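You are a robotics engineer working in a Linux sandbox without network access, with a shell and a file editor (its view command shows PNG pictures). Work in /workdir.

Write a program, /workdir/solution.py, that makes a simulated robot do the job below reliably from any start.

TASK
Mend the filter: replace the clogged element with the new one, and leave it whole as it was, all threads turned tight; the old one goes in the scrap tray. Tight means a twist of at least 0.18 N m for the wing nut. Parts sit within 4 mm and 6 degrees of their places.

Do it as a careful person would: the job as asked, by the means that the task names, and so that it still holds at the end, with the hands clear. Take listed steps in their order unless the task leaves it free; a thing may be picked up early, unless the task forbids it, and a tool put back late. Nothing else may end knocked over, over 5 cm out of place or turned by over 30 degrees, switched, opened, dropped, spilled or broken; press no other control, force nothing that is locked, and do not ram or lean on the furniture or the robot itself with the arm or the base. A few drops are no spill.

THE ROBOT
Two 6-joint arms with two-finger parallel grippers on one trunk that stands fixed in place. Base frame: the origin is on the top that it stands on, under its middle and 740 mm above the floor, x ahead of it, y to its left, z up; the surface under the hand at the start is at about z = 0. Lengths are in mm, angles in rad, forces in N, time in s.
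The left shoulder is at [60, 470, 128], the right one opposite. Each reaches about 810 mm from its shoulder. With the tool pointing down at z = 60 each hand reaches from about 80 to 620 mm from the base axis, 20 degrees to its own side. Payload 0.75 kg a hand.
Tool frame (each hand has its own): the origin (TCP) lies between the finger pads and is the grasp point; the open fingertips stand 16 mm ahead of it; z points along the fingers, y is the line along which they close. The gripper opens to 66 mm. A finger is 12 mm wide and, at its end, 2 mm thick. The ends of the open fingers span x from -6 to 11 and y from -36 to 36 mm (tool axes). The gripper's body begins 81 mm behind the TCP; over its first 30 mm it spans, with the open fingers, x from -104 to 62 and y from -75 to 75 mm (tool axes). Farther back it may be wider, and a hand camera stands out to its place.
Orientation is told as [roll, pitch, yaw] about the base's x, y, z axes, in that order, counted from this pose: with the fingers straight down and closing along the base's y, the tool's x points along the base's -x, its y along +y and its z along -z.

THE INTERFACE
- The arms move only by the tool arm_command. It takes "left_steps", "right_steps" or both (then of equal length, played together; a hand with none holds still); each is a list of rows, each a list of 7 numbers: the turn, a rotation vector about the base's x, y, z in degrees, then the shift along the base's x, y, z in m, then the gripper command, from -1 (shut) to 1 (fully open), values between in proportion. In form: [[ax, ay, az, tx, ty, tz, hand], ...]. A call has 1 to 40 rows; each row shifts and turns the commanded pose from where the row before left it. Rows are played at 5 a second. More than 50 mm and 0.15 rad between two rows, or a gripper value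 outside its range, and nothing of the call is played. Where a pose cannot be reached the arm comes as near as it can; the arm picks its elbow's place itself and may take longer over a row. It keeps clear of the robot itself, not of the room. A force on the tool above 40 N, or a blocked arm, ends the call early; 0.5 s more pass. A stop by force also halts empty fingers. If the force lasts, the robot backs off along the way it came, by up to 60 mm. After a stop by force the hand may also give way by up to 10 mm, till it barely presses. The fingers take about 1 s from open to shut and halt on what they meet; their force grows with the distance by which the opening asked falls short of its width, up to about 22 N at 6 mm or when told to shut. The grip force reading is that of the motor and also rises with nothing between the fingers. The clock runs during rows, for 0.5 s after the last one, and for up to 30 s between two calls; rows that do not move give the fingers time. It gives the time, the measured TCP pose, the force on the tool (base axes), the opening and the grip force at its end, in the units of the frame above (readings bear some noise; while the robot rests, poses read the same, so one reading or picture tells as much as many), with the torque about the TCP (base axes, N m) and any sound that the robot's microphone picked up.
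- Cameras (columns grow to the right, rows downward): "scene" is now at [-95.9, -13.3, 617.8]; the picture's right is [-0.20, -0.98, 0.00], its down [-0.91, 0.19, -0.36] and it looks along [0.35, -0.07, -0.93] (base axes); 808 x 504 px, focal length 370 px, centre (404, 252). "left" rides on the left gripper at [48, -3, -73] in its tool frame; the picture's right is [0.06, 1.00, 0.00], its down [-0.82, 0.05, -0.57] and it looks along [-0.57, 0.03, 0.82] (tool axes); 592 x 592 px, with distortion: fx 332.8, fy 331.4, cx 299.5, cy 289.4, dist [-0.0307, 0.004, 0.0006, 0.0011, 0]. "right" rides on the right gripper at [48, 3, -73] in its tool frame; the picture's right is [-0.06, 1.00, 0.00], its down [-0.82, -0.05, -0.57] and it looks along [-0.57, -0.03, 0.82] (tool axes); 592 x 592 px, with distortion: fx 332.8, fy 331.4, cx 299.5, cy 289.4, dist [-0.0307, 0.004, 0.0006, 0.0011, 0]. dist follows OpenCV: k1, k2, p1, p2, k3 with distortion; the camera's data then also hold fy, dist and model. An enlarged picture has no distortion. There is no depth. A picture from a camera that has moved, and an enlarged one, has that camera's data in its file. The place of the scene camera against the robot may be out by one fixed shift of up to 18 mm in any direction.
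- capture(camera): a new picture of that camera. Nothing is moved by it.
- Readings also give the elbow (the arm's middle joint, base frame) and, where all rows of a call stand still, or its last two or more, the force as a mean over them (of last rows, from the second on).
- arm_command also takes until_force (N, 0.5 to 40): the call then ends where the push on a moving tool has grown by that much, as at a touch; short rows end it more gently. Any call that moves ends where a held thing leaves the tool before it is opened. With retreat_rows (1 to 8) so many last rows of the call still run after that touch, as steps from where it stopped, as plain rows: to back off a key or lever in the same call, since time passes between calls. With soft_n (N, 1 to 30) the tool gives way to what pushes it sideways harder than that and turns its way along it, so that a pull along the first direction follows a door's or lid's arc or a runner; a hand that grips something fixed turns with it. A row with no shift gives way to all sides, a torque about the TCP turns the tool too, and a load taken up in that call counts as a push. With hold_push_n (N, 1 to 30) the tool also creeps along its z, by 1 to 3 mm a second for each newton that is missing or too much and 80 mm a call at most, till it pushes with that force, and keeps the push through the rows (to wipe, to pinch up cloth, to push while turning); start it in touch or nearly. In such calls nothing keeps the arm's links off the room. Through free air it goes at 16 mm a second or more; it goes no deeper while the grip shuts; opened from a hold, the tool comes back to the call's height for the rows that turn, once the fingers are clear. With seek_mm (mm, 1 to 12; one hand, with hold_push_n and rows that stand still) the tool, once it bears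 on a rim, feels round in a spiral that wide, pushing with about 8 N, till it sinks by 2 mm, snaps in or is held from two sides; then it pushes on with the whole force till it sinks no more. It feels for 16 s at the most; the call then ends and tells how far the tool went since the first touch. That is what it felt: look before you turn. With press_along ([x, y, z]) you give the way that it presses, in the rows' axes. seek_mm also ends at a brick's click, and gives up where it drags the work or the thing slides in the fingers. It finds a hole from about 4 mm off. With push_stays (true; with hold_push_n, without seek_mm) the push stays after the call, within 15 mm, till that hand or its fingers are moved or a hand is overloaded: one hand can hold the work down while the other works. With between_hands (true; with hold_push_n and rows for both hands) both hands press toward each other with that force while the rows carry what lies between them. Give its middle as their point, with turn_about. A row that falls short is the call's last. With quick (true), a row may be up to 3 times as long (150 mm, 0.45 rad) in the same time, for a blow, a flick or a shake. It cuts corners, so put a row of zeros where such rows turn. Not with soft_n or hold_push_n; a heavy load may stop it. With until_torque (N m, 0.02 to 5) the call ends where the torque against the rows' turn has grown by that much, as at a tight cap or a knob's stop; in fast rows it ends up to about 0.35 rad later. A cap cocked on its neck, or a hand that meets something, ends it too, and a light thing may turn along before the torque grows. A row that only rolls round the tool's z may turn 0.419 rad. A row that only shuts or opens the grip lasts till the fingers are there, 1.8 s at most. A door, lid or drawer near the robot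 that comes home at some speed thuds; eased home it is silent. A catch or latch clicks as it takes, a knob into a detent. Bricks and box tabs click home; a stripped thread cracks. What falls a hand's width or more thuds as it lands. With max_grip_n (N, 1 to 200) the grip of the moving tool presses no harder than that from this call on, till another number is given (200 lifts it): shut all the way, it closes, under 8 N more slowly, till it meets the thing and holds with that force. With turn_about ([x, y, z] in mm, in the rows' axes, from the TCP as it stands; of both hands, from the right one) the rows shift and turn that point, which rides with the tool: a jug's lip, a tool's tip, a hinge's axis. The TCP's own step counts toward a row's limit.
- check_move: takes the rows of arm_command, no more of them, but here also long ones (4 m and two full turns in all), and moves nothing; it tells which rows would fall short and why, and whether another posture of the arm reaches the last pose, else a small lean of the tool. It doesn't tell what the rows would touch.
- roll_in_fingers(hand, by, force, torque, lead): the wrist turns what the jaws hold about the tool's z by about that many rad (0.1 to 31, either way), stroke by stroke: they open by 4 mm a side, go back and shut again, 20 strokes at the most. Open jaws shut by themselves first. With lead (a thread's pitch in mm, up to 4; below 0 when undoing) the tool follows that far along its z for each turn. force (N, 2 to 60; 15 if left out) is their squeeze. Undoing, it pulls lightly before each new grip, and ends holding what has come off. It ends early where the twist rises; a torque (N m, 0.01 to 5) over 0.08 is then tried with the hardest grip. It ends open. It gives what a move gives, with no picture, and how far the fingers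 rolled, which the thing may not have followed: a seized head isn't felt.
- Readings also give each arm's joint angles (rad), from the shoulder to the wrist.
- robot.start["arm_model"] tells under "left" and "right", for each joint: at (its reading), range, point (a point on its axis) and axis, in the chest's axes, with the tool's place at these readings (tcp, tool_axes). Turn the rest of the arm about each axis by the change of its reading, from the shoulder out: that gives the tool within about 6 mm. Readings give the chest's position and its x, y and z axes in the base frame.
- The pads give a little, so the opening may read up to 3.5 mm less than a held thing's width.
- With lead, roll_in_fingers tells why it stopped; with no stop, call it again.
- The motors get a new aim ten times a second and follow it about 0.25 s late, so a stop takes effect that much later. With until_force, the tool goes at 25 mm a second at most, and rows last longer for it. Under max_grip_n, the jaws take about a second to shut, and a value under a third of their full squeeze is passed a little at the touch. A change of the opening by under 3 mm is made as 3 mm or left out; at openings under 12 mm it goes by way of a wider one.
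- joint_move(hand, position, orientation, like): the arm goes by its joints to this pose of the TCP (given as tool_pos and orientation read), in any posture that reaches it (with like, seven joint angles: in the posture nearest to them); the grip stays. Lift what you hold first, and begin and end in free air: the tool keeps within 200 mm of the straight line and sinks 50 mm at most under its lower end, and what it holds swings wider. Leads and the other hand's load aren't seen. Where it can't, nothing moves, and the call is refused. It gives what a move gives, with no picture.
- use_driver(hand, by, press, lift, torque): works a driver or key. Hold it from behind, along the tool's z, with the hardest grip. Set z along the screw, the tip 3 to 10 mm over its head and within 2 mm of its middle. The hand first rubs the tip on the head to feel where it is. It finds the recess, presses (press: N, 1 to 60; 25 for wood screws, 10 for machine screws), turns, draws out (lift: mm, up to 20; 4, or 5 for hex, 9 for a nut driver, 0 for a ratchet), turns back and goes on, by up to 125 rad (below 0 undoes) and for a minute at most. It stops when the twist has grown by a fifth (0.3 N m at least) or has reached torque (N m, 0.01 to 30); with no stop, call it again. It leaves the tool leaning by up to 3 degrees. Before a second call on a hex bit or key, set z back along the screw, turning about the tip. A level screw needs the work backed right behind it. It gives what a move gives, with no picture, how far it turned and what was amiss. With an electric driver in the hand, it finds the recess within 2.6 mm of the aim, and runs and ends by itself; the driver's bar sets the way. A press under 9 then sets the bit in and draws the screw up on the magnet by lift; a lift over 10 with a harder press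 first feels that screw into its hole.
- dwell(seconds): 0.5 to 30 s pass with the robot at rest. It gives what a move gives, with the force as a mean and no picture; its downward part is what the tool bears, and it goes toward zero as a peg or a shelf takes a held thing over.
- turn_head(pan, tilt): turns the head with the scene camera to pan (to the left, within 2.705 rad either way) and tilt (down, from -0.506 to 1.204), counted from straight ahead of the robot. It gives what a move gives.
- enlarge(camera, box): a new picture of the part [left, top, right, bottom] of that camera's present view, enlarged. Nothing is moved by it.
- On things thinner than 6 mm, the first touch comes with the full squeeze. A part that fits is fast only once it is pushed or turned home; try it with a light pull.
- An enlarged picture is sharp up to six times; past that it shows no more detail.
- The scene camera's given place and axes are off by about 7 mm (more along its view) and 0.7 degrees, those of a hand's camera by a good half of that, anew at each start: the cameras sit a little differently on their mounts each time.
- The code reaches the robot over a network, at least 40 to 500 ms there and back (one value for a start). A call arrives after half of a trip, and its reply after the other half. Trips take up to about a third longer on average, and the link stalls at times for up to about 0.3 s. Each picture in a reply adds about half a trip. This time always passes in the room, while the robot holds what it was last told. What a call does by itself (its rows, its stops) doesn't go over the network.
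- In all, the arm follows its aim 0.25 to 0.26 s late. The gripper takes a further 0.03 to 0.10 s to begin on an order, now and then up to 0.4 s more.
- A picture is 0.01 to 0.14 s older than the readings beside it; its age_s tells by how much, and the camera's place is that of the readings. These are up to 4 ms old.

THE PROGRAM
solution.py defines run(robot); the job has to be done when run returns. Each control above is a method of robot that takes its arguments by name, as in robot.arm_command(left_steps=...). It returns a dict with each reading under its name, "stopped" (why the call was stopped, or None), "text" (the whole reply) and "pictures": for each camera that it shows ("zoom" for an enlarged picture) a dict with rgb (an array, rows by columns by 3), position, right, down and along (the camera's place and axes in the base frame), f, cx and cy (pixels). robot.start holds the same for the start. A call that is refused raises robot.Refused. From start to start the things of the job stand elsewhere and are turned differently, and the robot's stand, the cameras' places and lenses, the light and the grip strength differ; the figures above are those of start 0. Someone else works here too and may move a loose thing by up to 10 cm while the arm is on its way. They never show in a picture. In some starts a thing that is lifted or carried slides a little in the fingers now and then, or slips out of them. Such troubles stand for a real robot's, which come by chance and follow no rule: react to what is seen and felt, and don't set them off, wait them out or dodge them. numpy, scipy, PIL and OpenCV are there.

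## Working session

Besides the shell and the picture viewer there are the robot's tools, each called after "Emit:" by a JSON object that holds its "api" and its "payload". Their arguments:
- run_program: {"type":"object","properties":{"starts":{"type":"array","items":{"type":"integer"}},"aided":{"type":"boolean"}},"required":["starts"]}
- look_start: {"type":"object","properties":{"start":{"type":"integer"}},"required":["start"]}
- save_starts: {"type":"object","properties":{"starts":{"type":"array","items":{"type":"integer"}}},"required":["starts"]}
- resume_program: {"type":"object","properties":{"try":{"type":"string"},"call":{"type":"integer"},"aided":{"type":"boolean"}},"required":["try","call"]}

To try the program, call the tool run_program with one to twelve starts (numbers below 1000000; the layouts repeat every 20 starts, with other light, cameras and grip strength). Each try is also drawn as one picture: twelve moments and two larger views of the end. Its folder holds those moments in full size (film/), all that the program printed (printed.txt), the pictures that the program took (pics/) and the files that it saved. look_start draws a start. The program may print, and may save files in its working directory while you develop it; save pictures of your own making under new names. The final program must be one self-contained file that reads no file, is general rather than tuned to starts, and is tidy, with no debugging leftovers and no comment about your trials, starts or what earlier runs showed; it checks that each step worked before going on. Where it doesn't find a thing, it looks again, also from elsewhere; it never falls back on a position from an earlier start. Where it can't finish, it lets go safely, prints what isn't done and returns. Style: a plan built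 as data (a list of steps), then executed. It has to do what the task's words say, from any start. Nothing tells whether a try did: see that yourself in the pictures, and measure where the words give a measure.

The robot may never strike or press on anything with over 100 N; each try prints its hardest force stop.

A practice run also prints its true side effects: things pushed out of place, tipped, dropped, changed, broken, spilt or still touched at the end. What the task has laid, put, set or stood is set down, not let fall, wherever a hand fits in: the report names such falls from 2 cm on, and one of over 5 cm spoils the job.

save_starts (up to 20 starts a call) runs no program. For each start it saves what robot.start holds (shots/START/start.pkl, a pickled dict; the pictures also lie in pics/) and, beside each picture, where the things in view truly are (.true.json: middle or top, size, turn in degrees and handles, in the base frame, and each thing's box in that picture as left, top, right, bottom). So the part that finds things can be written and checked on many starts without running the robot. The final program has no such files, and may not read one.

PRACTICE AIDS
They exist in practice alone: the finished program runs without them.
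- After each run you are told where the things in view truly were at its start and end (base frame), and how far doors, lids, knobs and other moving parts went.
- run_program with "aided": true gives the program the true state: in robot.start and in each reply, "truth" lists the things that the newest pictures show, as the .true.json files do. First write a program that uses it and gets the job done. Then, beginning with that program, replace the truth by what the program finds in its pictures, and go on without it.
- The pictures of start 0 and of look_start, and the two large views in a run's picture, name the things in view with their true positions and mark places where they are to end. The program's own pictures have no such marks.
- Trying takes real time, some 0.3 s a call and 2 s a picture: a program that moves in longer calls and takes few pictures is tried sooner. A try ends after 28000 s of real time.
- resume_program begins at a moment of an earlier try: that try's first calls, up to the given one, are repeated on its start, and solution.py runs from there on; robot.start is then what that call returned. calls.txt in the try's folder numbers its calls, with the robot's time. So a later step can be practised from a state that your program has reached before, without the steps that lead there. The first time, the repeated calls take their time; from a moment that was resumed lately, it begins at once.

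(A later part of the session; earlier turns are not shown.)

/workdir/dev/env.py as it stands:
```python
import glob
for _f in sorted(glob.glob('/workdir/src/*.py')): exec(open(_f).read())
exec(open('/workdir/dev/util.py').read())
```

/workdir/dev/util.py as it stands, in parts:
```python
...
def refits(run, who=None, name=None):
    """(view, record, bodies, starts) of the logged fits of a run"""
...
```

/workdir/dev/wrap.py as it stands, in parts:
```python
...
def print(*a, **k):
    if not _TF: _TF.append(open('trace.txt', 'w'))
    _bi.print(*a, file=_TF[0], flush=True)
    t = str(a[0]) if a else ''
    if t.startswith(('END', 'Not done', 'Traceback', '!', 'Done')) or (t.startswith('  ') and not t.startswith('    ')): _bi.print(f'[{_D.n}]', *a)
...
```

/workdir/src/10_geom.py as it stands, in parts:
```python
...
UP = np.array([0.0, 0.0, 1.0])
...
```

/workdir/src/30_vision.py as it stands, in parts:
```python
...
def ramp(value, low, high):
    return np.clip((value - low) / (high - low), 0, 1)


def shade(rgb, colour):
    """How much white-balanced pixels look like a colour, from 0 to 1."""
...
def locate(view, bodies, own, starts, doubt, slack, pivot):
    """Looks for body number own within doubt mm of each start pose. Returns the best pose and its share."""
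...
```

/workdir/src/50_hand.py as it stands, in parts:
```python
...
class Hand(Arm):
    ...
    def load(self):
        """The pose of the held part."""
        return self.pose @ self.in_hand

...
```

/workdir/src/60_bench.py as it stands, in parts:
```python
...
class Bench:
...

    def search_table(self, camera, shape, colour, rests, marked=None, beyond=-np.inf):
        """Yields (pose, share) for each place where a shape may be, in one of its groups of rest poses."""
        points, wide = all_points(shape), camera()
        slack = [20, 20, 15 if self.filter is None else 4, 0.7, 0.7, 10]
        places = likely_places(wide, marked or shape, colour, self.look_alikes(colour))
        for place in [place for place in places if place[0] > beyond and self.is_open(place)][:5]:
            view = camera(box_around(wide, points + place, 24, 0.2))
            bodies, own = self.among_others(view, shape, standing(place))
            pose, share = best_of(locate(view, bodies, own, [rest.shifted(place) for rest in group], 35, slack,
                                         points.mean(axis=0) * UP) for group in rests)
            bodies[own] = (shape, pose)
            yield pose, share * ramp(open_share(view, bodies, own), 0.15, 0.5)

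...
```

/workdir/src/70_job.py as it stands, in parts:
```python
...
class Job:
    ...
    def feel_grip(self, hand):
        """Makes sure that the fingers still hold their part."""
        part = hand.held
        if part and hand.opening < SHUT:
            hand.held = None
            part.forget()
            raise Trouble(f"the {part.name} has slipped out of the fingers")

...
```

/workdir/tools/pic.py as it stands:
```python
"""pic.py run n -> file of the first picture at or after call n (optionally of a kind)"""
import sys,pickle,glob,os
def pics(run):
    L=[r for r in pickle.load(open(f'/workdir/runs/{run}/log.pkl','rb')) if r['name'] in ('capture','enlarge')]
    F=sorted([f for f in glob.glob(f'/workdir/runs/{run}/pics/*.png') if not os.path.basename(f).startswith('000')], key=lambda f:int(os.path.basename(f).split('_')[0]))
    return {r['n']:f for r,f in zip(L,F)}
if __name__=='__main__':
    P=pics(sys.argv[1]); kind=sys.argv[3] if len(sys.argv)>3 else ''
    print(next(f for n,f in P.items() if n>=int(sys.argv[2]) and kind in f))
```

View /tmp/a.png

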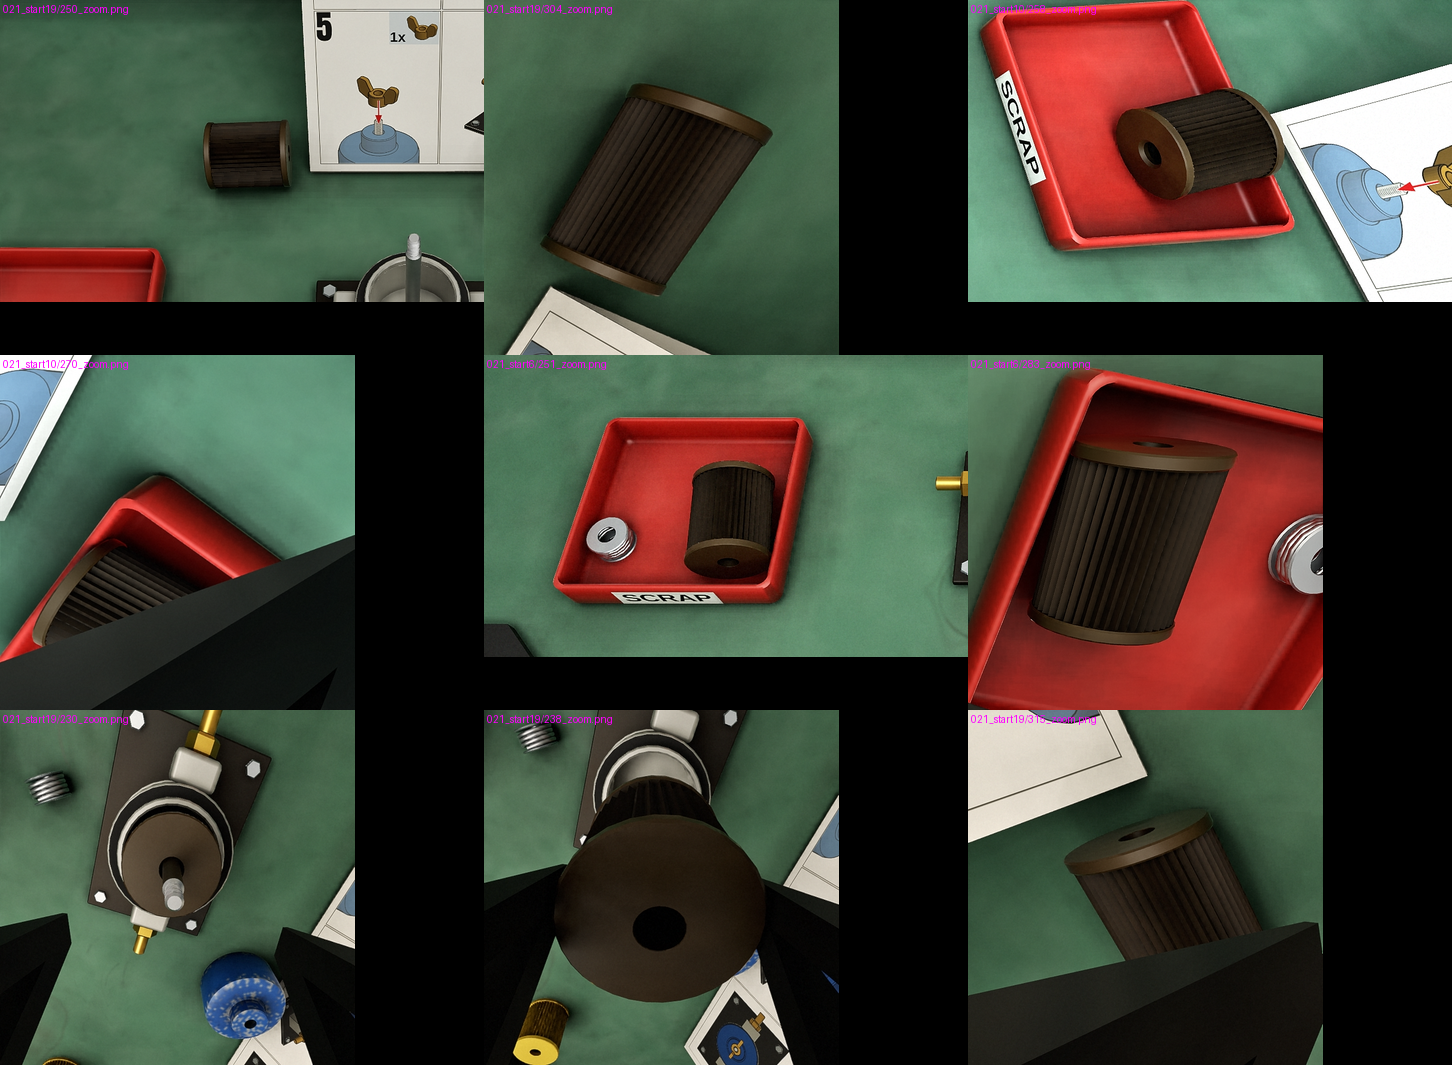

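```bash
cd /workdir && cat > /tmp/c1.py <<'E'
import sys; sys.path.insert(0,'tools')
exec(open('dev/env.py').read())
from pic import pics
def show(run,n,pts):
    P=pics(run); f=next(f for k,f in P.items() if k>=n and 'zoom' in f)
    v=load(f); print(f,v.gains.round(2))
    for name,(x,y) in pts.items():
        x,y=int(x/0.6),int(y/0.6)
        p=v.rgb[y-5:y+6,x-5:x+6].reshape(-1,3)
        print('  ',name,np.percentile(p,10,axis=0).round(),np.median(p,0).round(),np.percentile(p,90,axis=0).round(),'brown',shade(p,'brown').mean().round(2),'black',shade(p,'black').mean().round(2),'green',shade(p,'green').mean().round(2),'red',shade(p,'red').mean().round(2))
show('021_start19',218,dict(wall=(245,155),wall2=(245,182),cap=(209,155),shadow=(245,193)))
show('021_start19',270,dict(wall=(170,190),wall2=(225,220),wall3=(105,170),cap=(215,105),shadow=(95,160)))
show('021_start10',224,dict(wall=(260,140),wall2=(260,175),cap=(170,135),cap2=(200,175),tray=(100,130),trayshadow=(235,203)))
show('021_start6',217,dict(wall=(245,150),wall2=(280,150),cap=(230,205),trayshadow=(295,160)))
show('021_start6',249,dict(wall=(150,180),wall2=(85,180),cap=(220,95),trayshadow=(170,55),ts2=(110,295)))
show('021_start19',205,dict(wall=(175,90),cap=(175,170),bore=(175,218),finger=(30,230),plate=(130,70)))
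show('021_start19',281,dict(wall=(200,190),cap=(215,118),finger=(200,260),finger2=(300,300)))
E
python3 /tmp/c1.py
```

```text
/workdir/runs/021_start19/pics/250_zoom.png [1.16 1.15 1.2 ]
   wall [10.  5.  2.] [19. 12.  7.] [32. 22. 13.] brown 0.65 black 0.95 green 0.0 red 0.0
   wall2 [29. 21. 13.] [34. 27. 21.] [45. 38. 31.] brown 1.0 black 0.57 green 0.0 red 0.0
   cap [6. 4. 2.] [74. 58. 44.] [127. 109.  92.] brown 0.51 black 0.4 green 0.0 red 0.0
   shadow [10. 23. 13.] [19. 34. 23.] [28. 46. 33.] brown 0.0 black 0.65 green 0.89 red 0.0
/workdir/runs/021_start19/pics/304_zoom.png [1.19 1.21 1.28]
   wall [17.  9.  4.] [23. 14.  8.] [31. 22. 12.] brown 0.83 black 0.95 green 0.0 red 0.0
   wall2 [36. 31. 20.] [50. 40. 30.] [61. 92. 70.] brown 0.58 black 0.16 green 0.29 red 0.0
   wall3 [31. 25. 16.] [45. 34. 26.] [52. 41. 32.] brown 0.95 black 0.33 green 0.01 red 0.0
   cap [125. 105.  86.] [129. 110.  90.] [132. 113.  94.] brown 0.4 black 0.0 green 0.0 red 0.0
   shadow [22. 38. 26.] [27. 44. 31.] [34. 53. 39.] brown 0.0 black 0.26 green 1.0 red 0.0
/workdir/runs/021_start10/pics/258_zoom.png [0.8  0.77 0.75]
   wall [21. 15.  9.] [24. 18. 11.] [27. 21. 14.] brown 0.99 black 1.0 green 0.0 red 0.0
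   wall2 [37. 29. 21.] [40. 32. 24.] [44. 36. 25.] brown 1.0 black 0.42 green 0.0 red 0.0
   cap [49. 20.  5.] [50. 21.  7.] [52. 23.  8.] brown 0.0 black 0.01 green 0.0 red 0.0
   cap2 [40. 13.  5.] [45. 17.  6.] [50. 21.  8.] brown 0.0 black 0.21 green 0.0 red 0.0
   tray [179.  54.  46.] [181.  56.  48.] [183.  58.  50.] brown 0.0 black 0.0 green 0.0 red 1.0
   trayshadow [85. 22. 18.] [89. 24. 20.] [92. 25. 21.] brown 0.0 black 0.0 green 0.0 red 1.0
/workdir/runs/021_start6/pics/251_zoom.png [0.89 0.89 0.9 ]
   wall [15.  9.  4.] [21. 14.  8.] [26. 19. 11.] brown 0.82 black 1.0 green 0.0 red 0.0
   wall2 [33. 25. 17.] [35. 27. 19.] [38. 30. 22.] brown 1.0 black 0.63 green 0.0 red 0.0
   cap [34. 16.  4.] [36. 18.  6.] [38. 20.  8.] brown 0.04 black 0.62 green 0.0 red 0.0
   trayshadow [17.  1.  0.] [20.  2.  2.] [129.  34.  28.] brown 0.0 black 0.71 green 0.0 red 0.29
/workdir/runs/021_start6/pics/283_zoom.png [1.03 1.08 1.11]
   wall [9. 6. 3.] [11.  7.  4.] [28. 22. 14.] brown 0.41 black 0.99 green 0.0 red 0.0
   wall2 [13.  7.  5.] [20. 15. 11.] [36. 30. 23.] brown 0.8 black 0.84 green 0.0 red 0.0
   cap [75. 30. 15.] [78. 33. 17.] [80. 35. 20.] brown 0.0 black 0.0 green 0.0 red 0.03
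   trayshadow [35.  5.  4.] [40.  6.  5.] [45.  7.  6.] brown 0.0 black 0.43 green 0.0 red 0.5
   ts2 [116.  39.  33.] [121.  40.  34.] [125.  41.  35.] brown 0.0 black 0.0 green 0.0 red 1.0
/workdir/runs/021_start19/pics/238_zoom.png [1.07 1.12 1.17]
   wall [6. 4. 3.] [10.  7.  5.] [16. 12.  8.] brown 0.2 black 1.0 green 0.0 red 0.0
   cap [34. 25. 12.] [35. 26. 13.] [36. 27. 14.] brown 0.86 black 0.66 green 0.0 red 0.0
   bore [0. 0. 0.] [1. 1. 1.] [2. 2. 2.] brown 0.0 black 1.0 green 0.0 red 0.0
   finger [3. 3. 2.] [4. 4. 3.] [5. 5. 4.] brown 0.0 black 1.0 green 0.0 red 0.0
   plate [29. 27. 20.] [60. 58. 49.] [113. 114. 103.] brown 0.06 black 0.35 green 0.0 red 0.0
/workdir/runs/021_start19/pics/315_zoom.png [1.19 1.21 1.28]
   wall [20. 11.  6.] [23. 14.  8.] [28. 18. 11.] brown 0.95 black 0.99 green 0.0 red 0.0
   cap [50. 39. 16.] [54. 58. 39.] [60. 62. 44.] brown 0.1 black 0.0 green 0.01 red 0.0
   finger [35. 38. 32.] [36. 39. 33.] [37. 40. 34.] brown 0.0 black 0.48 green 0.0 red 0.0
   finger2 [21. 18. 13.] [22. 19. 15.] [23. 21. 16.] brown 0.84 black 1.0 green 0.0 red 0.0
```

```bash
cd /workdir && for d in runs/01[0-9]_* runs/021_*; do f=$d/trace.txt; [ -f $f ] || f=$d/printed.txt; n=$(grep -c "slipped" $f); m=$(grep -c "! DROP" $f); e=$(grep "^END" $f | cut -c1-40); [ "$n" != "$m" ] && echo "$d slips $n drops $m $e: $(grep slipped $f | tr '\n' ';' | sed 's/has slipped out of the fingers//g')"; done; ls -d runs/01[0-9]_* | wc -l; ls runs | cut -c1-3 | uniq -c | tr '\n' ' '
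```

```text
runs/015_start7 slips 1 drops 0 END calls 398 sim 583.7 real 498 cpu 19:   the spring ;
runs/017_start10 slips 1 drops 0 END calls 381 sim 608.5 real 535 cpu 21:   the cover ;
runs/017_start12 slips 1 drops 0 END calls 344 sim 500.4 real 470 cpu 17:   the wing nut ;
runs/017_start19 slips 1 drops 0 END calls 111 sim 159.6 real 138 cpu 7:   the wing nut ;
runs/017_start9 slips 1 drops 0 END calls 121 sim 166.8 real 139 cpu 7:   the wing nut ;
runs/019_start2 slips 1 drops 0 END calls 515 sim 742.8 real 764 cpu 34:   the cover ;
runs/019_start4 slips 1 drops 0 END calls 437 sim 789.1 real 710 cpu 35:   the cover ;
runs/021_start3 slips 3 drops 2 END calls 301 sim 464.0 real 461 cpu 27:   the wing nut ;  the spring ;  the clogged element ;
runs/021_start4 slips 4 drops 3 END calls 744 sim 1384.5 real 1114 cpu 7:   the wing nut ;  the cover ;  the spring ;  the new element ;
46
      1 002       1 003       1 004       1 005       1 006       2 007       2 008       1 009       1 010       3 011       1 012       1 013      12 014       1 015       1 016      12 017       2 018      12 019       1 020      12 021 
```

```bash
cd /workdir && for r in 015_start7 017_start10 017_start12 017_start19 017_start9 019_start2 019_start4 021_start3 021_start4; do f=runs/$r/trace.txt; [ -f $f ] || f=runs/$r/printed.txt; echo "== $r"; grep -B3 -A2 "slipped" $f | grep -v "DROP" | cut -c1-170 | head -24; done
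```

```text
== 015_start7
    route spring [140. 140.   0.] [210.2   3.1 106. ] ('left', 0)
    [152] STOP stopped in row 12 (left hand): the held thing left the tool; the commanded pose is now the measured one | ['heard: thud'] [135.8, 141.9, 102.1] [2.0, -0.6,
    [153] 236s cross miss [ 0.8 -2.   3.1] l at [140.8 138.  101.6] yaw -75 J6 0.06 o 0.0 F [ 0.7  1.6 -2.5] M [0.01, 0.07, -0.03] load [140.7 138.2  81.6] [-1.3  1.1] of
  the spring has slipped out of the fingers
    [155] 238s opening l at [141.3 137.  102. ] yaw -75 J6 0.06 o 65.9 F [ 1.7 -3.  -1.6] M [0.06, 0.01, -0.04]  off [ 5.  -4.  -1.5] sag [  2 -18 -17   1   4   0]
    [157] 243s cross miss [-1.5 -0.5  4.5] l at [213.4 427.9 353. ] yaw -0 J6 0.27 o 65.9 F [-2.5 -1.4 -4.6] M [-0.07, -0.02, 0.06]  off [ 5.  -4.  -1.5] sag [  0 -16 -12
== 017_start10
    [131] 194s settle miss [-0.1 -0.6 -1.2] r at [251.5 -52.  145.1] yaw 60 J6 0.13 o 66.1 F [ 1.1  2.2 -1.8] M [0.05, -0.07, -0.05]  off [-0.8  0.2 -2. ] sag [  2 -22 -1
    [132] 195s opening r at [251.  -51.  146.4] yaw 60 J6 0.13 o 32.5 F [ 1.6  4.  -0.6] M [0.05, -0.06, -0.07]  off [-0.8  0.2 -2. ] sag [  2 -22 -10  -1  -2   3]
    [133] STOP stopped in row 5 (right hand): the held thing left the tool; the commanded pose is now the measured one | [] [252.7, -51.2, 181.4] [0.6, 2.1, 1.4] [-0.08, 
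  the cover has slipped out of the fingers
    [134] 199s opening r at [251.3 -52.  179.2] yaw 60 J6 0.13 o 65.8 F [-0.6 -1.9 -0.3] M [-0.05, -0.03, -0.01]  off [-0.8  0.2 -2. ] sag [  2 -22 -10  -1  -2   3]
    [137] 205s cross miss [-4.5 -0.7  5.4] r at [ 204.7 -432.9  353.4] yaw -0 J6 0.30 o 65.8 F [-0.7  1.7 -4.5] M [0.01, -0.05, -0.09]  off [-0.8  0.2 -2. ] sag [ -1 -17 
== 017_start12
    [332] 487s opening r at [ 202.1 -179.    19.1] yaw 90 J6 -0.51 o 16.8 F [-2.1 -2.7  0.3] M [0.07, 0.02, -0.09]  off [ -5.4 -27.8   0.5] sag [ -6 -18  -9   5  -2  -5]
    [334] 488s see_load wing nut share 0.53 moved [-1.3  0.2  0.8] at [ 1.1  0.5 19.7] tilt [-3.7 -1.5] yaw -89 TRUE[334] [209.0, -154.0] z[32.0, 56.0] yaw88.0 tilt1 (0.0
    [335] STOP stopped in row 5 (right hand): the held thing left the tool; the commanded pose is now the measured one | [] [207.9, -137.5, 165.4] [-0.5, -0.1, 0.2] [-0.0
  the wing nut has slipped out of the fingers
    [336] 493s opening r at [ 202.5 -165.2  165.9] yaw 89 J6 -0.45 o 65.9 F [0.5 0.  1.2] M [-0.07, 0.03, 0.02]  off [ -5.4 -27.8   0.5] sag [ -6 -18  -9   5  -2  -5]
    [339] 499s cross miss [-1.  -0.6  1. ] r at [ 203.5 -461.   351.5] yaw -0 J6 0.23 o 65.9 F [-2.2  1.1 -5.3] M [0.05, -0.1, -0.07]  off [ -5.4 -27.8   0.5] sag [ -3 -1
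== 017_start19
    [100] 146s opening r at [216.5  -8.5 169.4] yaw 85 J6 -0.14 o 16.8 F [3.2 8.6 0.4] M [-0.08, 0.03, 0.07]  off [ 23.9 -14.2  -1.6] sag [  1 -20 -13   1   1  -5]
    [102] 147s see_load wing nut share 0.59 moved [-1.1  0.1  0.2] at [-2.2  0.3 19.5] tilt [ 1.7 -1. ] yaw -90 TRUE[102] [200.0, 0.0] z[152.0, 175.0] yaw-95.0 tilt0 (0.0
    route wing nut [ 220. -160.    0.] [216.5  -7.8 144. ] ('right', 7)
  the wing nut has slipped out of the fingers
    [104] 152s opening r at [ 220.5 -160.    98.6] yaw 90 J6 -0.37 o 66.0 F [0.7 0.7 1.1] M [-0.04, 0.09, -0.04]  off [ 23.9 -14.2  -1.6] sag [  1 -20 -12   1   1  -4]
    [106] 158s cross miss [-1.7  2.7  1.1] r at [ 232.1 -443.9  349.5] yaw 0 J6 0.30 o 66.0 F [-2.   1.2 -5.2] M [0.02, -0.08, -0.09]  off [ 23.9 -14.2  -1.6] sag [ -4 -1
== 017_start9
    [106] 150s see_load wing nut share 0.65 moved [-1.3 -0.2  4.9] at [-2.  -0.6 24.4] tilt [0.6 1.8] yaw 90 TRUE[106] [250.0, 0.0] z[152.0, 175.0] yaw-95.0 tilt0 (0.0s)
    route wing nut [ 160. -140.    0.] [244.5 -15.5 144. ] ('right', 0)
    [107] STOP stopped in row 3 (right hand): the held thing left the tool; the commanded pose is now the measured one | [] [231.2, -24.2, 204.0] [-1.0, -1.4, -0.4] [-0.0
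  the wing nut has slipped out of the fingers
    [108] 154s opening r at [226.3 -36.5 203.2] yaw 81 J6 -0.16 o 66.0 F [-0.9 -0.6  0.1] M [-0.05, -0.05, -0.01]  off [ -4.9 -12.4  -0.9] sag [  0 -24  -4   3  -5  -3]
    [111] 161s cross miss [-6.9  0.8  4.2] r at [ 198.2 -444.   353.3] yaw 1 J6 0.29 o 66.0 F [ 0.2  1.4 -2.8] M [0.05, -0.01, -0.04]  off [ -4.9 -12.4  -0.9] sag [ -5 -1
== 019_start2
    [132] 182s settle miss [-0.6  0.5 -0.3] l at [244.2  68.2 146. ] yaw -60 J6 0.06 o 65.8 F [-1.1 -1.5  2.3] M [0.08, -0.06, 0.05]  off [ -6.8 -31.7  -1.1] sag [  1 -18
    [133] 183s opening l at [244.5  68.5 145.7] yaw -60 J6 0.06 o 32.5 F [-1.2  1.2  2.1] M [-0.07, -0.13, 0.13]  off [ -6.8 -31.7  -1.1] sag [  1 -18 -14  -1   1  -1]
    [134] STOP stopped in row 5 (left hand): the held thing left the tool; the commanded pose is now the measured one | [] [251.4, 100.2, 180.3] [-0.9, 1.4, -0.2] [-0.09,
  the cover has slipped out of the fingers
    [135] 187s opening l at [244.5  68.1 179.1] yaw -60 J6 0.05 o 65.5 F [ 0.1  1.7 -1.8] M [-0.04, -0.03, 0.0]  off [ -6.8 -31.7  -1.1] sag [  1 -18 -14  -1   1  -1]
    [138] 194s cross miss [-6.1  1.5  5.9] l at [197.  402.3 354.8] yaw -45 J6 -0.53 o 65.5 F [-1.1 -1.  -2.2] M [-0.02, -0.03, 0.06]  off [ -6.8 -31.7  -1.1] sag [ -2 -1
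== 019_start4
    [150] 266s see_load cover share 0.69 moved [-1.4 -0.2  0.8] at [-3.9  0.  65.8] tilt [ 0.1 -0.3] yaw -77 TRUE[150] [249.0, -2.0] z[167.0, 235.0] yaw-88.0 tilt0 (0.1s)
    landing {'onward': True} (array([ 40., 200.,   0.]), 0, -90)
    [151] STOP stopped in row 20 (left hand): the held thing left the tool; the commanded pose is now the measured one | ['heard: thud'] [39.4, 205.3, 153.4] [-0.2, -0.9,
  the cover has slipped out of the fingers
    [152] 274s opening l at [ 39.6 203.9 147.1] yaw -90 J6 0.02 o 66.0 F [-0.7  1.8 -0.7] M [0.01, 0.03, 0.01]  off [ 0.1 -1.6 -6.2] sag [  1 -20 -11   0   1   1]
    [155] 282s cross miss [-1.7  0.3  1.6] l at [208.5 431.2 345.4] yaw -45 J6 -0.59 o 66.0 F [-3.1 -0.1 -4. ] M [-0.02, -0.01, 0.09]  off [ 0.1 -1.6 -6.2] sag [  0 -16 -
== 021_start3
    [153] 227s opening l at [125.3  93.1 208.6] yaw -107 J6 -0.35 o 65.8 F [ 0.3 -5.4  0.8] M [-0.02, -0.02, 0.05] load [127.8  89.  190.7] [-8.8  9.5] off [-1.6  6.2  2.
    [154] 229s opening l at [125.5  93.3 208.7] yaw -107 J6 -0.35 o 0.0 F [-0.5 -4.6  0.6] M [-0.01, -0.06, 0.06] load [128.   89.2 190.8] [-8.9  9.5] off [-1.6  6.2  2.5
  the wing nut has slipped out of the fingers
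    [155] 231s opening l at [125.6  93.6 208.8] yaw -108 J6 -0.35 o 65.5 F [ 0.1 -3.8 -0.5] M [-0.04, -0.06, -0.06]  off [-1.6  6.2  2.5] sag [  2 -18  -7   1  -2  -1]
    [157] 239s cross miss [-0.7 -0.7 -1.5] l at [207.8 438.1 351. ] yaw -45 J6 -0.48 o 65.5 F [-1.6 -1.  -4.1] M [0.01, -0.08, 0.11]  off [-1.6  6.2  2.5] sag [ -2 -14 -1
--
    [192] 302s opening l at [225.2 190.9 229.5] yaw -97 J6 -0.44 o 65.8 F [ 1.2 -3.1 -0.2] M [-0.08, 0.01, -0.04] load [228.8 197.2 211.5] [-11.8 -22.7] off [-1.7  6.2  3
    [193] 304s opening l at [225.2 191.2 229.6] yaw -97 J6 -0.44 o 0.0 F [ 0.1 -3.   0. ] M [-0.07, 0.04, -0.01] load [228.8 197.5 211.6] [-11.8 -22.8] off [-1.7  6.2  3.
  the spring has slipped out of the fingers
    [194] 306s opening l at [225.4 191.3 230. ] yaw -97 J6 -0.44 o 66.0 F [ 1.4 -2.3 -0.5] M [-0.13, -0.02, 0.03]  off [-1.7  6.2  3.2] sag [ -4 -19 -17  -2   8  -8]
    [196] 311s cross miss [-8.4  1.4  3.4] l at [200.  440.2 356.6] yaw -45 J6 -0.49 o 66.0 F [-1.1 -1.1 -3.4] M [-0.02, -0.07, 0.12]  off [-1.7  6.2  3.2] sag [ -9 -14 -
--
    [209] 326s settle miss [ 0.3 -0.8 -0.3] l at [155.6   5.9 103.1] yaw -74 J6 0.09 o 66.0 F [ 0.4 -1.3  2.3] M [0.09, -0.03, 0.11]  off [-1.5  6.   3.3] sag [ -3 -19 -1
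    [210] 328s opening l at [155.4   5.5 101.5] yaw -75 J6 0.09 o 54.9 F [ 2.2 -1.   4. ] M [-0.08, 0.22, 0.06]  off [-1.5  6.   3.3] sag [ -3 -19 -14   2   2  -8]
    [211] STOP stopped in row 18 (left hand): the held thing left the tool; the commanded pose is now the measured one | [] [156.5, -1.6, 215.1] [-0.5, -1.9, 1.7] [0.04, 
  the clogged element has slipped out of the fingers
    [212] 335s opening l at [154.8   4.3 218.3] yaw -75 J6 0.06 o 65.8 F [ 0.6 -1.9  0.9] M [0.05, 0.07, -0.03]  off [-1.5  6.   3.3] sag [ -3 -19 -14   2   2  -8]
    [215] 344s cross miss [-8.   3.3  5.4] l at [200.6 441.9 358.7] yaw -45 J6 -0.51 o 65.8 F [-0.2 -0.8 -4.4] M [-0.06, 0.0, 0.06]  off [-1.5  6.   3.3] sag [ -3 -14 -13
== 021_start4
    [122] 220s opening l at [ 98.  109.5 207.5] yaw -79 J6 -0.05 o 66.0 F [ 2.2 -6.7  2.4] M [0.02, 0.06, -0.07] load [ 94.6 112.8 190. ] [ 11.1 -13.7] off [-0.3 -1.4 -5.
    [123] 222s opening l at [ 97.6 109.7 207.5] yaw -79 J6 -0.05 o 0.0 F [ 1.5 -5.5  1.1] M [-0.04, 0.08, -0.05] load [ 94.2 113.  190. ] [ 11.1 -13.7] off [-0.3 -1.4 -5.
  the wing nut has slipped out of the fingers
    [124] 224s opening l at [ 97.5 109.8 207.5] yaw -79 J6 -0.05 o 65.5 F [ 2.1 -6.2  1.7] M [0.03, 0.06, -0.04]  off [-0.3 -1.4 -5.8] sag [  0 -19  -7   0   1   1]
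    [126] 232s cross miss [-2.   0.   0.2] l at [207.8 431.1 344.4] yaw -45 J6 -0.60 o 65.5 F [-2.9 -1.1 -3.2] M [0.0, 0.09, 0.04]  off [-0.3 -1.4 -5.8] sag [  0 -19  -9 
--
    [216] 388s settle miss [-0.5  0.3  1.2] l at [241.9  -6.1 147.7] yaw -75 J6 -0.13 o 65.5 F [ 4.1 -9.   1.6] M [0.06, 0.02, -0.03]  off [ 0.2 -1.6 -6. ] sag [ -1 -23  
    [217] 391s opening l at [241.9  -4.5 147.2] yaw -75 J6 -0.13 o 33.1 F [ 3.  -4.6  0.1] M [-0.08, -0.03, -0.05]  off [ 0.2 -1.6 -6. ] sag [ -1 -23  -8  -1   2   4]
    [218] STOP stopped in row 5 (left hand): the held thing left the tool; the commanded pose is now the measured one | [] [241.7, -3.7, 182.5] [1.8, -6.2, 2.3] [0.08, -0
  the cover has slipped out of the fingers
    [219] 395s opening l at [242.2  -5.5 174.2] yaw -75 J6 -0.12 o 66.0 F [ 2.5 -6.6  1.3] M [-0.02, -0.04, 0.03]  off [ 0.2 -1.6 -6. ] sag [ -1 -23  -8  -1   2   4]
    [222] 405s cross miss [-8.1  1.7  4. ] l at [202.2 432.6 348. ] yaw -45 J6 -0.59 o 66.0 F [-0.9 -1.3 -3.5] M [0.0, -0.04, 0.04]  off [ 0.2 -1.6 -6. ] sag [ -3 -18  -9
--
    [261] 486s opening r at [ 203.5 -184.1  190.9] yaw 63 J6 0.00 o 66.0 F [ 2.2  4.6 -0.1] M [0.08, -0.03, 0.09] load [ 199.9 -188.5  172.4] [10.  13.9] off [-15.4  -3.7
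    [262] 489s opening r at [ 202.6 -185.4  190.9] yaw 63 J6 0.00 o 0.0 F [ 0.8  1.2 -0.3] M [0.04, -0.04, 0.03] load [ 198.9 -189.8  172.4] [10.1 13.8] off [-15.4  -3.7 
  the spring has slipped out of the fingers
    [263] 491s opening r at [ 202.7 -185.4  191.2] yaw 63 J6 0.00 o 66.0 F [ 0.3  1.9 -0.7] M [0.08, -0.08, 0.08]  off [-15.4  -3.7  -2.8] sag [ -2 -14 -13   3   2  -3]
    [265] 497s cross miss [-5.  -2.1  4.3] r at [ 189.7 -438.1  351.5] yaw 45 J6 -0.46 o 66.0 F [-1.   0.9 -3.8] M [0.0, -0.08, -0.12]  off [-15.4  -3.7  -2.8] sag [ -1  
--
    [301] 561s opening l at [ 47.8  26.4 225.1] yaw -91 J6 -0.08 o 65.8 F [ 0.9 -8.6  1.8] M [-0.03, -0.04, 0.04] load [ 25.   47.4 171.4] [ 20.7 -20.3] off [-0.4 -0.1 -4
    [302] 563s opening l at [ 47.6  26.6 225.4] yaw -91 J6 -0.08 o 0.0 F [ 1.2 -6.5  1.3] M [-0.03, 0.01, 0.06] load [ 24.9  47.7 171.7] [ 20.7 -20.4] off [-0.4 -0.1 -4.7
  the new element has slipped out of the fingers
    [303] 566s opening l at [ 47.3  26.6 225.2] yaw -91 J6 -0.08 o 66.0 F [ 1.5 -8.1  0.9] M [-0.03, -0.05, 0.05]  off [-0.4 -0.1 -4.7] sag [ -1 -23  -7   3   0  -3]
    [305] 574s cross miss [-2.5  0.7  0.8] l at [207.2 433.1 346.1] yaw -45 J6 -0.59 o 66.0 F [-2.3 -0.4 -3.9] M [-0.04, -0.07, 0.06]  off [-0.4 -0.1 -4.7] sag [  2 -18  
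```

```bash
cd /workdir && cat > /tmp/f1.py <<'E'
import sys; sys.path.insert(0,'tools')
exec(open('dev/env.py').read())
_shade=shade
def shade(rgb, colour):
    r, g, b = np.moveaxis(rgb + 5.0, -1, 0)
    top = np.maximum(np.maximum(r, g), b)
    if colour=='grime':
        return ramp(r/g,0.9,1.02)*ramp(r/g,2.7,2.2)*ramp(top,T1,T0)
    return _shade(rgb,colour)
def variant(B,own,k):
    S,P=B[own]; B=list(B)
    if k==0: return B
    S=list(S); S[0]=replace(S[0],colour='grime')
    if k==2:
        S[1]=replace(S[1],colour='grime'); S[2]=replace(S[2],colour='grime')
    B[own]=(S,P); return B
cases={'021_start19':(218,223,230,239,244,270,275),'021_start10':(224,230,236,254,296),'021_start6':(217,222,229,239,249,254)}
for run,ns in cases.items():
    for v,r,B,starts in refits(run,('search_table',),'clogged element'):
        if r['n'] in ns and len(starts)>1:
            out=[]
            for k,T0,T1 in ((0,0,0),(1,55,80),(1,110,150),(2,110,150)):
                p,s=locate(v,variant(B,r['own'],k),r['own'],starts,r['doubt'],r['slack'],r['pivot'])
                out.append(f'{s:.2f} {p(UP*33).round()} {np.degrees(p.yaw):4.0f}')
            print(run,r['n'],' | '.join(out))
for run in ('021_start19','021_start10','021_start6','019_start0','019_start3','019_start13'):
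    for v,r,B,starts in refits(run,('sight','see_load'),'clogged element'):
        out=[]
        for k,T0,T1 in ((0,0,0),(1,55,80),(1,110,150),(2,110,150)):
            p,s=locate(v,variant(B,r['own'],k),r['own'],starts,r['doubt'],r['slack'],r['pivot'])
            out.append(f'{s:.2f} {p(UP*33).round(1)}')
        print(run,r['n'],r['who'],' | '.join(out))
E
python3 /tmp/f1.py
```

```text
021_start19 218 0.39 [372. 129.  28.]  -87 | 0.45 [380. 130.  23.]  -87 | 0.59 [386. 128.  17.]  -86 | 0.73 [386. 128.  16.]   94
021_start19 223 0.28 [369. 114.  25.]  -87 | 0.55 [380. 122.  18.]  -87 | 0.57 [379. 121.  18.]   93 | 0.67 [380. 122.  17.]   93
021_start19 230 0.36 [371. 134.  25.]  -88 | 0.61 [385. 134.  15.]  -86 | 0.73 [385. 134.  15.]  -86 | 0.72 [383. 133.  18.]  -87
021_start19 239 0.35 [364. 134.  26.]  -88 | 0.61 [377. 140.  17.]   93 | 0.78 [379. 141.  15.]   93 | 0.77 [379. 141.  15.]   93
021_start19 244 0.24 [378. 125.  21.]   94 | 0.43 [382. 131.  16.]   92 | 0.48 [379. 130.  21.]  -86 | 0.60 [378. 129.  22.]   93
021_start19 270 0.35 [391. 137.  35.]  -86 | 0.74 [384. 133.  21.]   94 | 0.63 [381. 132.  25.]  -86 | 0.63 [381. 132.  25.]  -86
021_start19 275 0.34 [376. 137.  24.]  -87 | 0.55 [380. 138.  19.]   93 | 0.59 [380. 137.  19.]   95 | 0.69 [380. 137.  19.]   94
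021_start10 224 0.15 [290. 180.  35.]   95 | 0.19 [297. 198.  42.]   99 | 0.55 [292. 192.  15.]    8 | 0.70 [290. 191.  18.]    8
021_start10 230 0.19 [285. 195.  26.] -175 | 0.41 [285. 199.  27.]    6 | 0.44 [290. 200.  26.] -173 | 0.52 [290. 200.  26.]    7
021_start10 236 0.27 [291. 154.  37.]  178 | 0.32 [290. 156.  39.]   -1 | 0.32 [290. 156.  39.]  179 | 0.32 [290. 156.  39.]  179
021_start10 254 0.34 [276. 199.  33.] -171 | 0.36 [276. 199.  34.]    9 | 0.22 [285. 175.  32.]   89 | 0.48 [283. 201.  28.]    9
021_start10 296 0.15 [289. 179.  36.]  -89 | 0.15 [296. 198.  43.]  -81 | 0.54 [292. 192.  15.] -172 | 0.67 [292. 192.  16.] -172
021_start6 217 0.29 [226. 272.  24.]    9 | 0.35 [232. 274.  22.]    9 | 0.43 [232. 273.  23.]    9 | 0.64 [233. 274.  21.]    9
021_start6 222 0.27 [227. 268.  26.]    0 | 0.22 [241. 284.  37.]   92 | 0.50 [237. 276.  18.]   11 | 0.67 [236. 275.  20.] -171
021_start6 229 0.34 [226. 271.  25.]    9 | 0.31 [226. 271.  24.] -171 | 0.43 [231. 272.  25.] -171 | 0.67 [232. 273.  23.]    9
021_start6 239 0.20 [297. 283.  18.] -168 | 0.20 [297. 283.  18.]   12 | 0.18 [259. 325.  11.]   83 | 0.17 [264. 351.  21.]   -0
021_start6 249 0.25 [227. 273.  15.]    1 | 0.34 [223. 274.  22.] -170 | 0.49 [230. 279.  15.]   10 | 0.53 [229. 275.  22.]    9
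021_start6 254 0.31 [230. 272.  28.]   10 | 0.55 [229. 280.  16.] -169 | 0.56 [229. 281.  16.]   11 | 0.57 [228. 274.  24.] -170
021_start19 199 sight 0.67 [215.1  -5.7  75.3] | 0.63 [215.   -5.5  75.7] | 0.61 [215.7  -6.8  73.9] | 0.47 [215.2  -5.1  79.9]
021_start19 201 sight 0.69 [215.3  -6.2  74.2] | 0.63 [215.2  -5.5  74.7] | 0.61 [215.   -5.5  74.8] | 0.51 [215.1  -5.6  75.2]
021_start19 203 sight 0.57 [214.9  -5.7  74.5] | 0.58 [215.1  -5.1  74.9] | 0.58 [215.   -5.2  74.8] | 0.51 [215.5  -5.7  74.7]
021_start19 206 see_load 0.63 [-1.2 -0.1 30. ] | 0.70 [-0.5 -0.3 29.5] | 0.69 [-0.5 -0.3 29.5] | 0.68 [-0.5 -0.3 29.5]
021_start19 206 see_load 0.64 [-1.3 -0.  30.1] | 0.71 [-0.5 -0.3 29.5] | 0.70 [-0.5 -0.3 29.5] | 0.69 [-0.5 -0.3 29.5]
021_start10 188 sight 0.64 [250.4 -48.9  75. ] | 0.63 [250.4 -48.9  75.1] | 0.60 [250.4 -49.1  74.9] | 0.44 [250.6 -49.5  73.8]
021_start10 190 sight 0.61 [250.7 -50.2  73.5] | 0.61 [250.5 -50.1  73.7] | 0.50 [250.2 -50.1  73.9] | 0.45 [249.7 -49.7  74.5]
021_start10 192 sight 0.51 [250.3 -48.8  74.6] | 0.49 [250.1 -48.8  74.6] | 0.56 [251.  -51.7  72.7] | 0.38 [250.6 -49.5  73.8]
021_start10 195 see_load 0.71 [ 5.4 -0.3 30.2] | 0.74 [ 5.4 -0.4 30.2] | 0.72 [ 5.4 -0.4 30.2] | 0.71 [ 5.3 -0.4 30.3]
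021_start10 195 see_load 0.71 [ 5.4 -0.3 30.2] | 0.74 [ 5.4 -0.4 30.2] | 0.72 [ 5.4 -0.4 30.2] | 0.72 [ 5.3 -0.4 30.4]
021_start6 196 sight 0.68 [243.8  44.   75.6] | 0.60 [244.3  42.9  74.3] | 0.63 [244.5  42.3  73.7] | 0.49 [244.1  44.4  79.1]
021_start6 199 sight 0.66 [244.3  43.5  74.3] | 0.69 [244.4  44.3  74.7] | 0.61 [244.   44.3  74.8] | 0.51 [244.2  44.   75.6]
021_start6 202 sight 0.56 [243.7  44.2  74.8] | 0.58 [243.5  44.4  75.1] | 0.58 [243.3  44.3  75. ] | 0.45 [244.2  43.9  74.5]
021_start6 205 see_load 0.61 [-1.5  0.3 31.5] | 0.66 [-1.5  0.3 31.4] | 0.66 [-1.5  0.3 31.4] | 0.67 [-1.4  0.3 31.4]
021_start6 205 see_load 0.62 [-2.1  0.5 31.9] | 0.66 [-1.5  0.3 31.4] | 0.66 [-1.5  0.3 31.4] | 0.67 [-1.4  0.3 31.4]
019_start0 187 sight 0.53 [ 129.7 -100.2   74.2] | 0.53 [ 129.7 -100.2   74.1] | 0.54 [ 129.7 -100.3   74.1] | 0.35 [ 129.7 -100.4   74.2]
019_start0 189 sight 0.45 [129.6 -99.2  74. ] | 0.44 [129.5 -99.2  74. ] | 0.41 [129.4 -99.3  74.1] | 0.40 [129.7 -99.2  73.9]
019_start0 191 sight 0.49 [130.1 -97.1  75. ] | 0.44 [129.1 -97.9  74.5] | 0.44 [129.1 -98.3  74.3] | 0.40 [130.2 -99.1  73.5]
019_start0 195 see_load 0.56 [ 9.5 -0.2 31.5] | 0.59 [ 9.5 -0.2 31.5] | 0.56 [ 9.5 -0.3 31.5] | 0.55 [ 9.4 -0.5 31.5]
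019_start0 195 see_load 0.56 [ 9.5 -0.2 31.5] | 0.59 [ 9.5 -0.2 31.5] | 0.55 [ 9.5 -0.3 31.5] | 0.56 [ 8.5 -0.1 32.1]
019_start0 197 see_load 0.70 [ 8.4  0.2 32.9] | 0.67 [ 9.3 -0.  31.9] | 0.63 [ 9.3 -0.3 31.8] | 0.57 [ 9.1 -0.6 31.9]
019_start0 197 see_load 0.68 [ 8.2  0.2 33.1] | 0.66 [ 9.3  0.  31.9] | 0.63 [ 9.3 -0.2 31.8] | 0.70 [ 8.1  0.1 32.4]
019_start0 205 sight 0.62 [131.1 162.2  38.8] | 0.61 [130.8 162.1  39. ] | 0.62 [130.9 162.1  39. ] | 0.59 [130.7 162.5  39.4]
019_start0 205 sight 0.62 [131.1 162.2  38.9] | 0.61 [130.8 162.1  39. ] | 0.62 [130.9 162.1  39. ] | 0.58 [130.7 162.5  39.4]
019_start0 205 sight 0.13 [122.3 161.3  37.4] | 0.12 [136.6 165.8  26.3] | 0.17 [131.3 163.6  40.5] | 0.21 [131.2 160.9  37.6]
019_start13 184 sight 0.63 [320.9 -95.5  75.6] | 0.54 [320.7 -95.8  76.2] | 0.50 [320.6 -95.6  76.2] | 0.39 [321.  -95.6  79. ]
019_start13 186 sight 0.61 [321.3 -95.   74. ] | 0.52 [320.9 -95.4  74.3] | 0.50 [320.9 -95.4  74.3] | 0.43 [321.3 -95.3  75.2]
019_start13 188 sight 0.56 [321.2 -95.5  74.2] | 0.49 [320.9 -95.9  74.6] | 0.47 [320.8 -95.9  74.6] | 0.46 [321.2 -95.3  74.8]
019_start13 191 see_load 0.50 [-0.3  0.2 31.3] | 0.58 [ 0.3  0.3 30.8] | 0.55 [ 0.3  0.3 30.8] | 0.46 [ 0.4  0.3 30.7]
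019_start13 191 see_load 0.52 [-0.5  0.1 31.4] | 0.58 [ 0.3  0.3 30.8] | 0.55 [ 0.3  0.3 30.8] | 0.46 [ 0.4  0.3 30.7]
019_start13 193 see_load 0.51 [ 0.3  0.1 30.8] | 0.64 [ 0.3  0.2 30.7] | 0.64 [ 0.3  0.2 30.7] | 0.60 [ 0.4  0.2 30.6]
019_start13 193 see_load 0.53 [ 0.2  0.1 30.8] | 0.64 [ 0.3  0.2 30.7] | 0.64 [ 0.3  0.2 30.7] | 0.60 [ 0.4  0.2 30.6]
019_start13 200 sight 0.65 [141.6  61.4  32.4] | 0.73 [141.4  61.4  32.4] | 0.72 [141.4  61.3  32.4] | 0.73 [141.4  61.4  32.4]
019_start13 200 sight 0.64 [141.6  61.4  32.4] | 0.74 [141.4  61.4  32.4] | 0.73 [141.4  61.3  32.4] | 0.74 [141.4  61.3  32.4]
019_start13 200 sight 0.11 [139.   67.8  27.2] | 0.18 [138.2  59.8  33.6] | 0.18 [137.8  59.6  34.2] | 0.18 [137.8  59.6  34.2]
019_start13 203 sight 0.74 [136.   68.   35.1] | 0.78 [135.9  68.   35.1] | 0.76 [135.9  68.   35.1] | 0.87 [135.9  68.   35.5]
019_start13 205 sight 0.68 [136.4  67.6  31.9] | 0.76 [136.2  67.6  32. ] | 0.76 [136.2  67.6  32. ] | 0.79 [136.2  67.6  32.2]
019_start13 207 sight 0.63 [136.7  67.4  32.4] | 0.68 [136.4  67.4  32.5] | 0.69 [136.5  67.4  32.5] | 0.67 [136.4  67.5  32.6]
019_start13 210 see_load 0.55 [-1.1 -0.2 29. ] | 0.61 [-1.  -0.3 28.9] | 0.61 [-1.  -0.3 28.9] | 0.60 [-0.9 -0.4 28.8]
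019_start13 210 see_load 0.56 [-1.1 -0.1 29. ] | 0.61 [-1.  -0.4 28.9] | 0.61 [-1.  -0.3 28.9] | 0.60 [-0.9 -0.4 28.8]
019_start13 212 see_load 0.65 [-1.  -0.2 28.9] | 0.63 [-1.  -0.3 28.9] | 0.63 [-0.9 -0.3 28.9] | 0.65 [-0.9 -0.3 28.8]
019_start13 212 see_load 0.68 [-1.  -0.1 28.9] | 0.63 [-0.9 -0.3 28.9] | 0.64 [-0.9 -0.3 28.8] | 0.65 [-0.9 -0.3 28.8]
019_start13 220 sight 0.68 [320.7 178.4  37.3] | 0.75 [320.6 178.3  37.4] | 0.75 [320.6 178.3  37.3] | 0.65 [320.5 178.4  37.5]
019_start13 220 sight 0.68 [320.7 178.4  37.3] | 0.75 [320.6 178.3  37.3] | 0.75 [320.6 178.3  37.3] | 0.65 [320.5 178.4  37.4]
019_start13 220 sight 0.14 [326.1 180.4  32.5] | 0.12 [322.8 170.6  28.7] | 0.17 [325.3 178.   25.9] | 0.18 [321.6 173.8  28. ]
```

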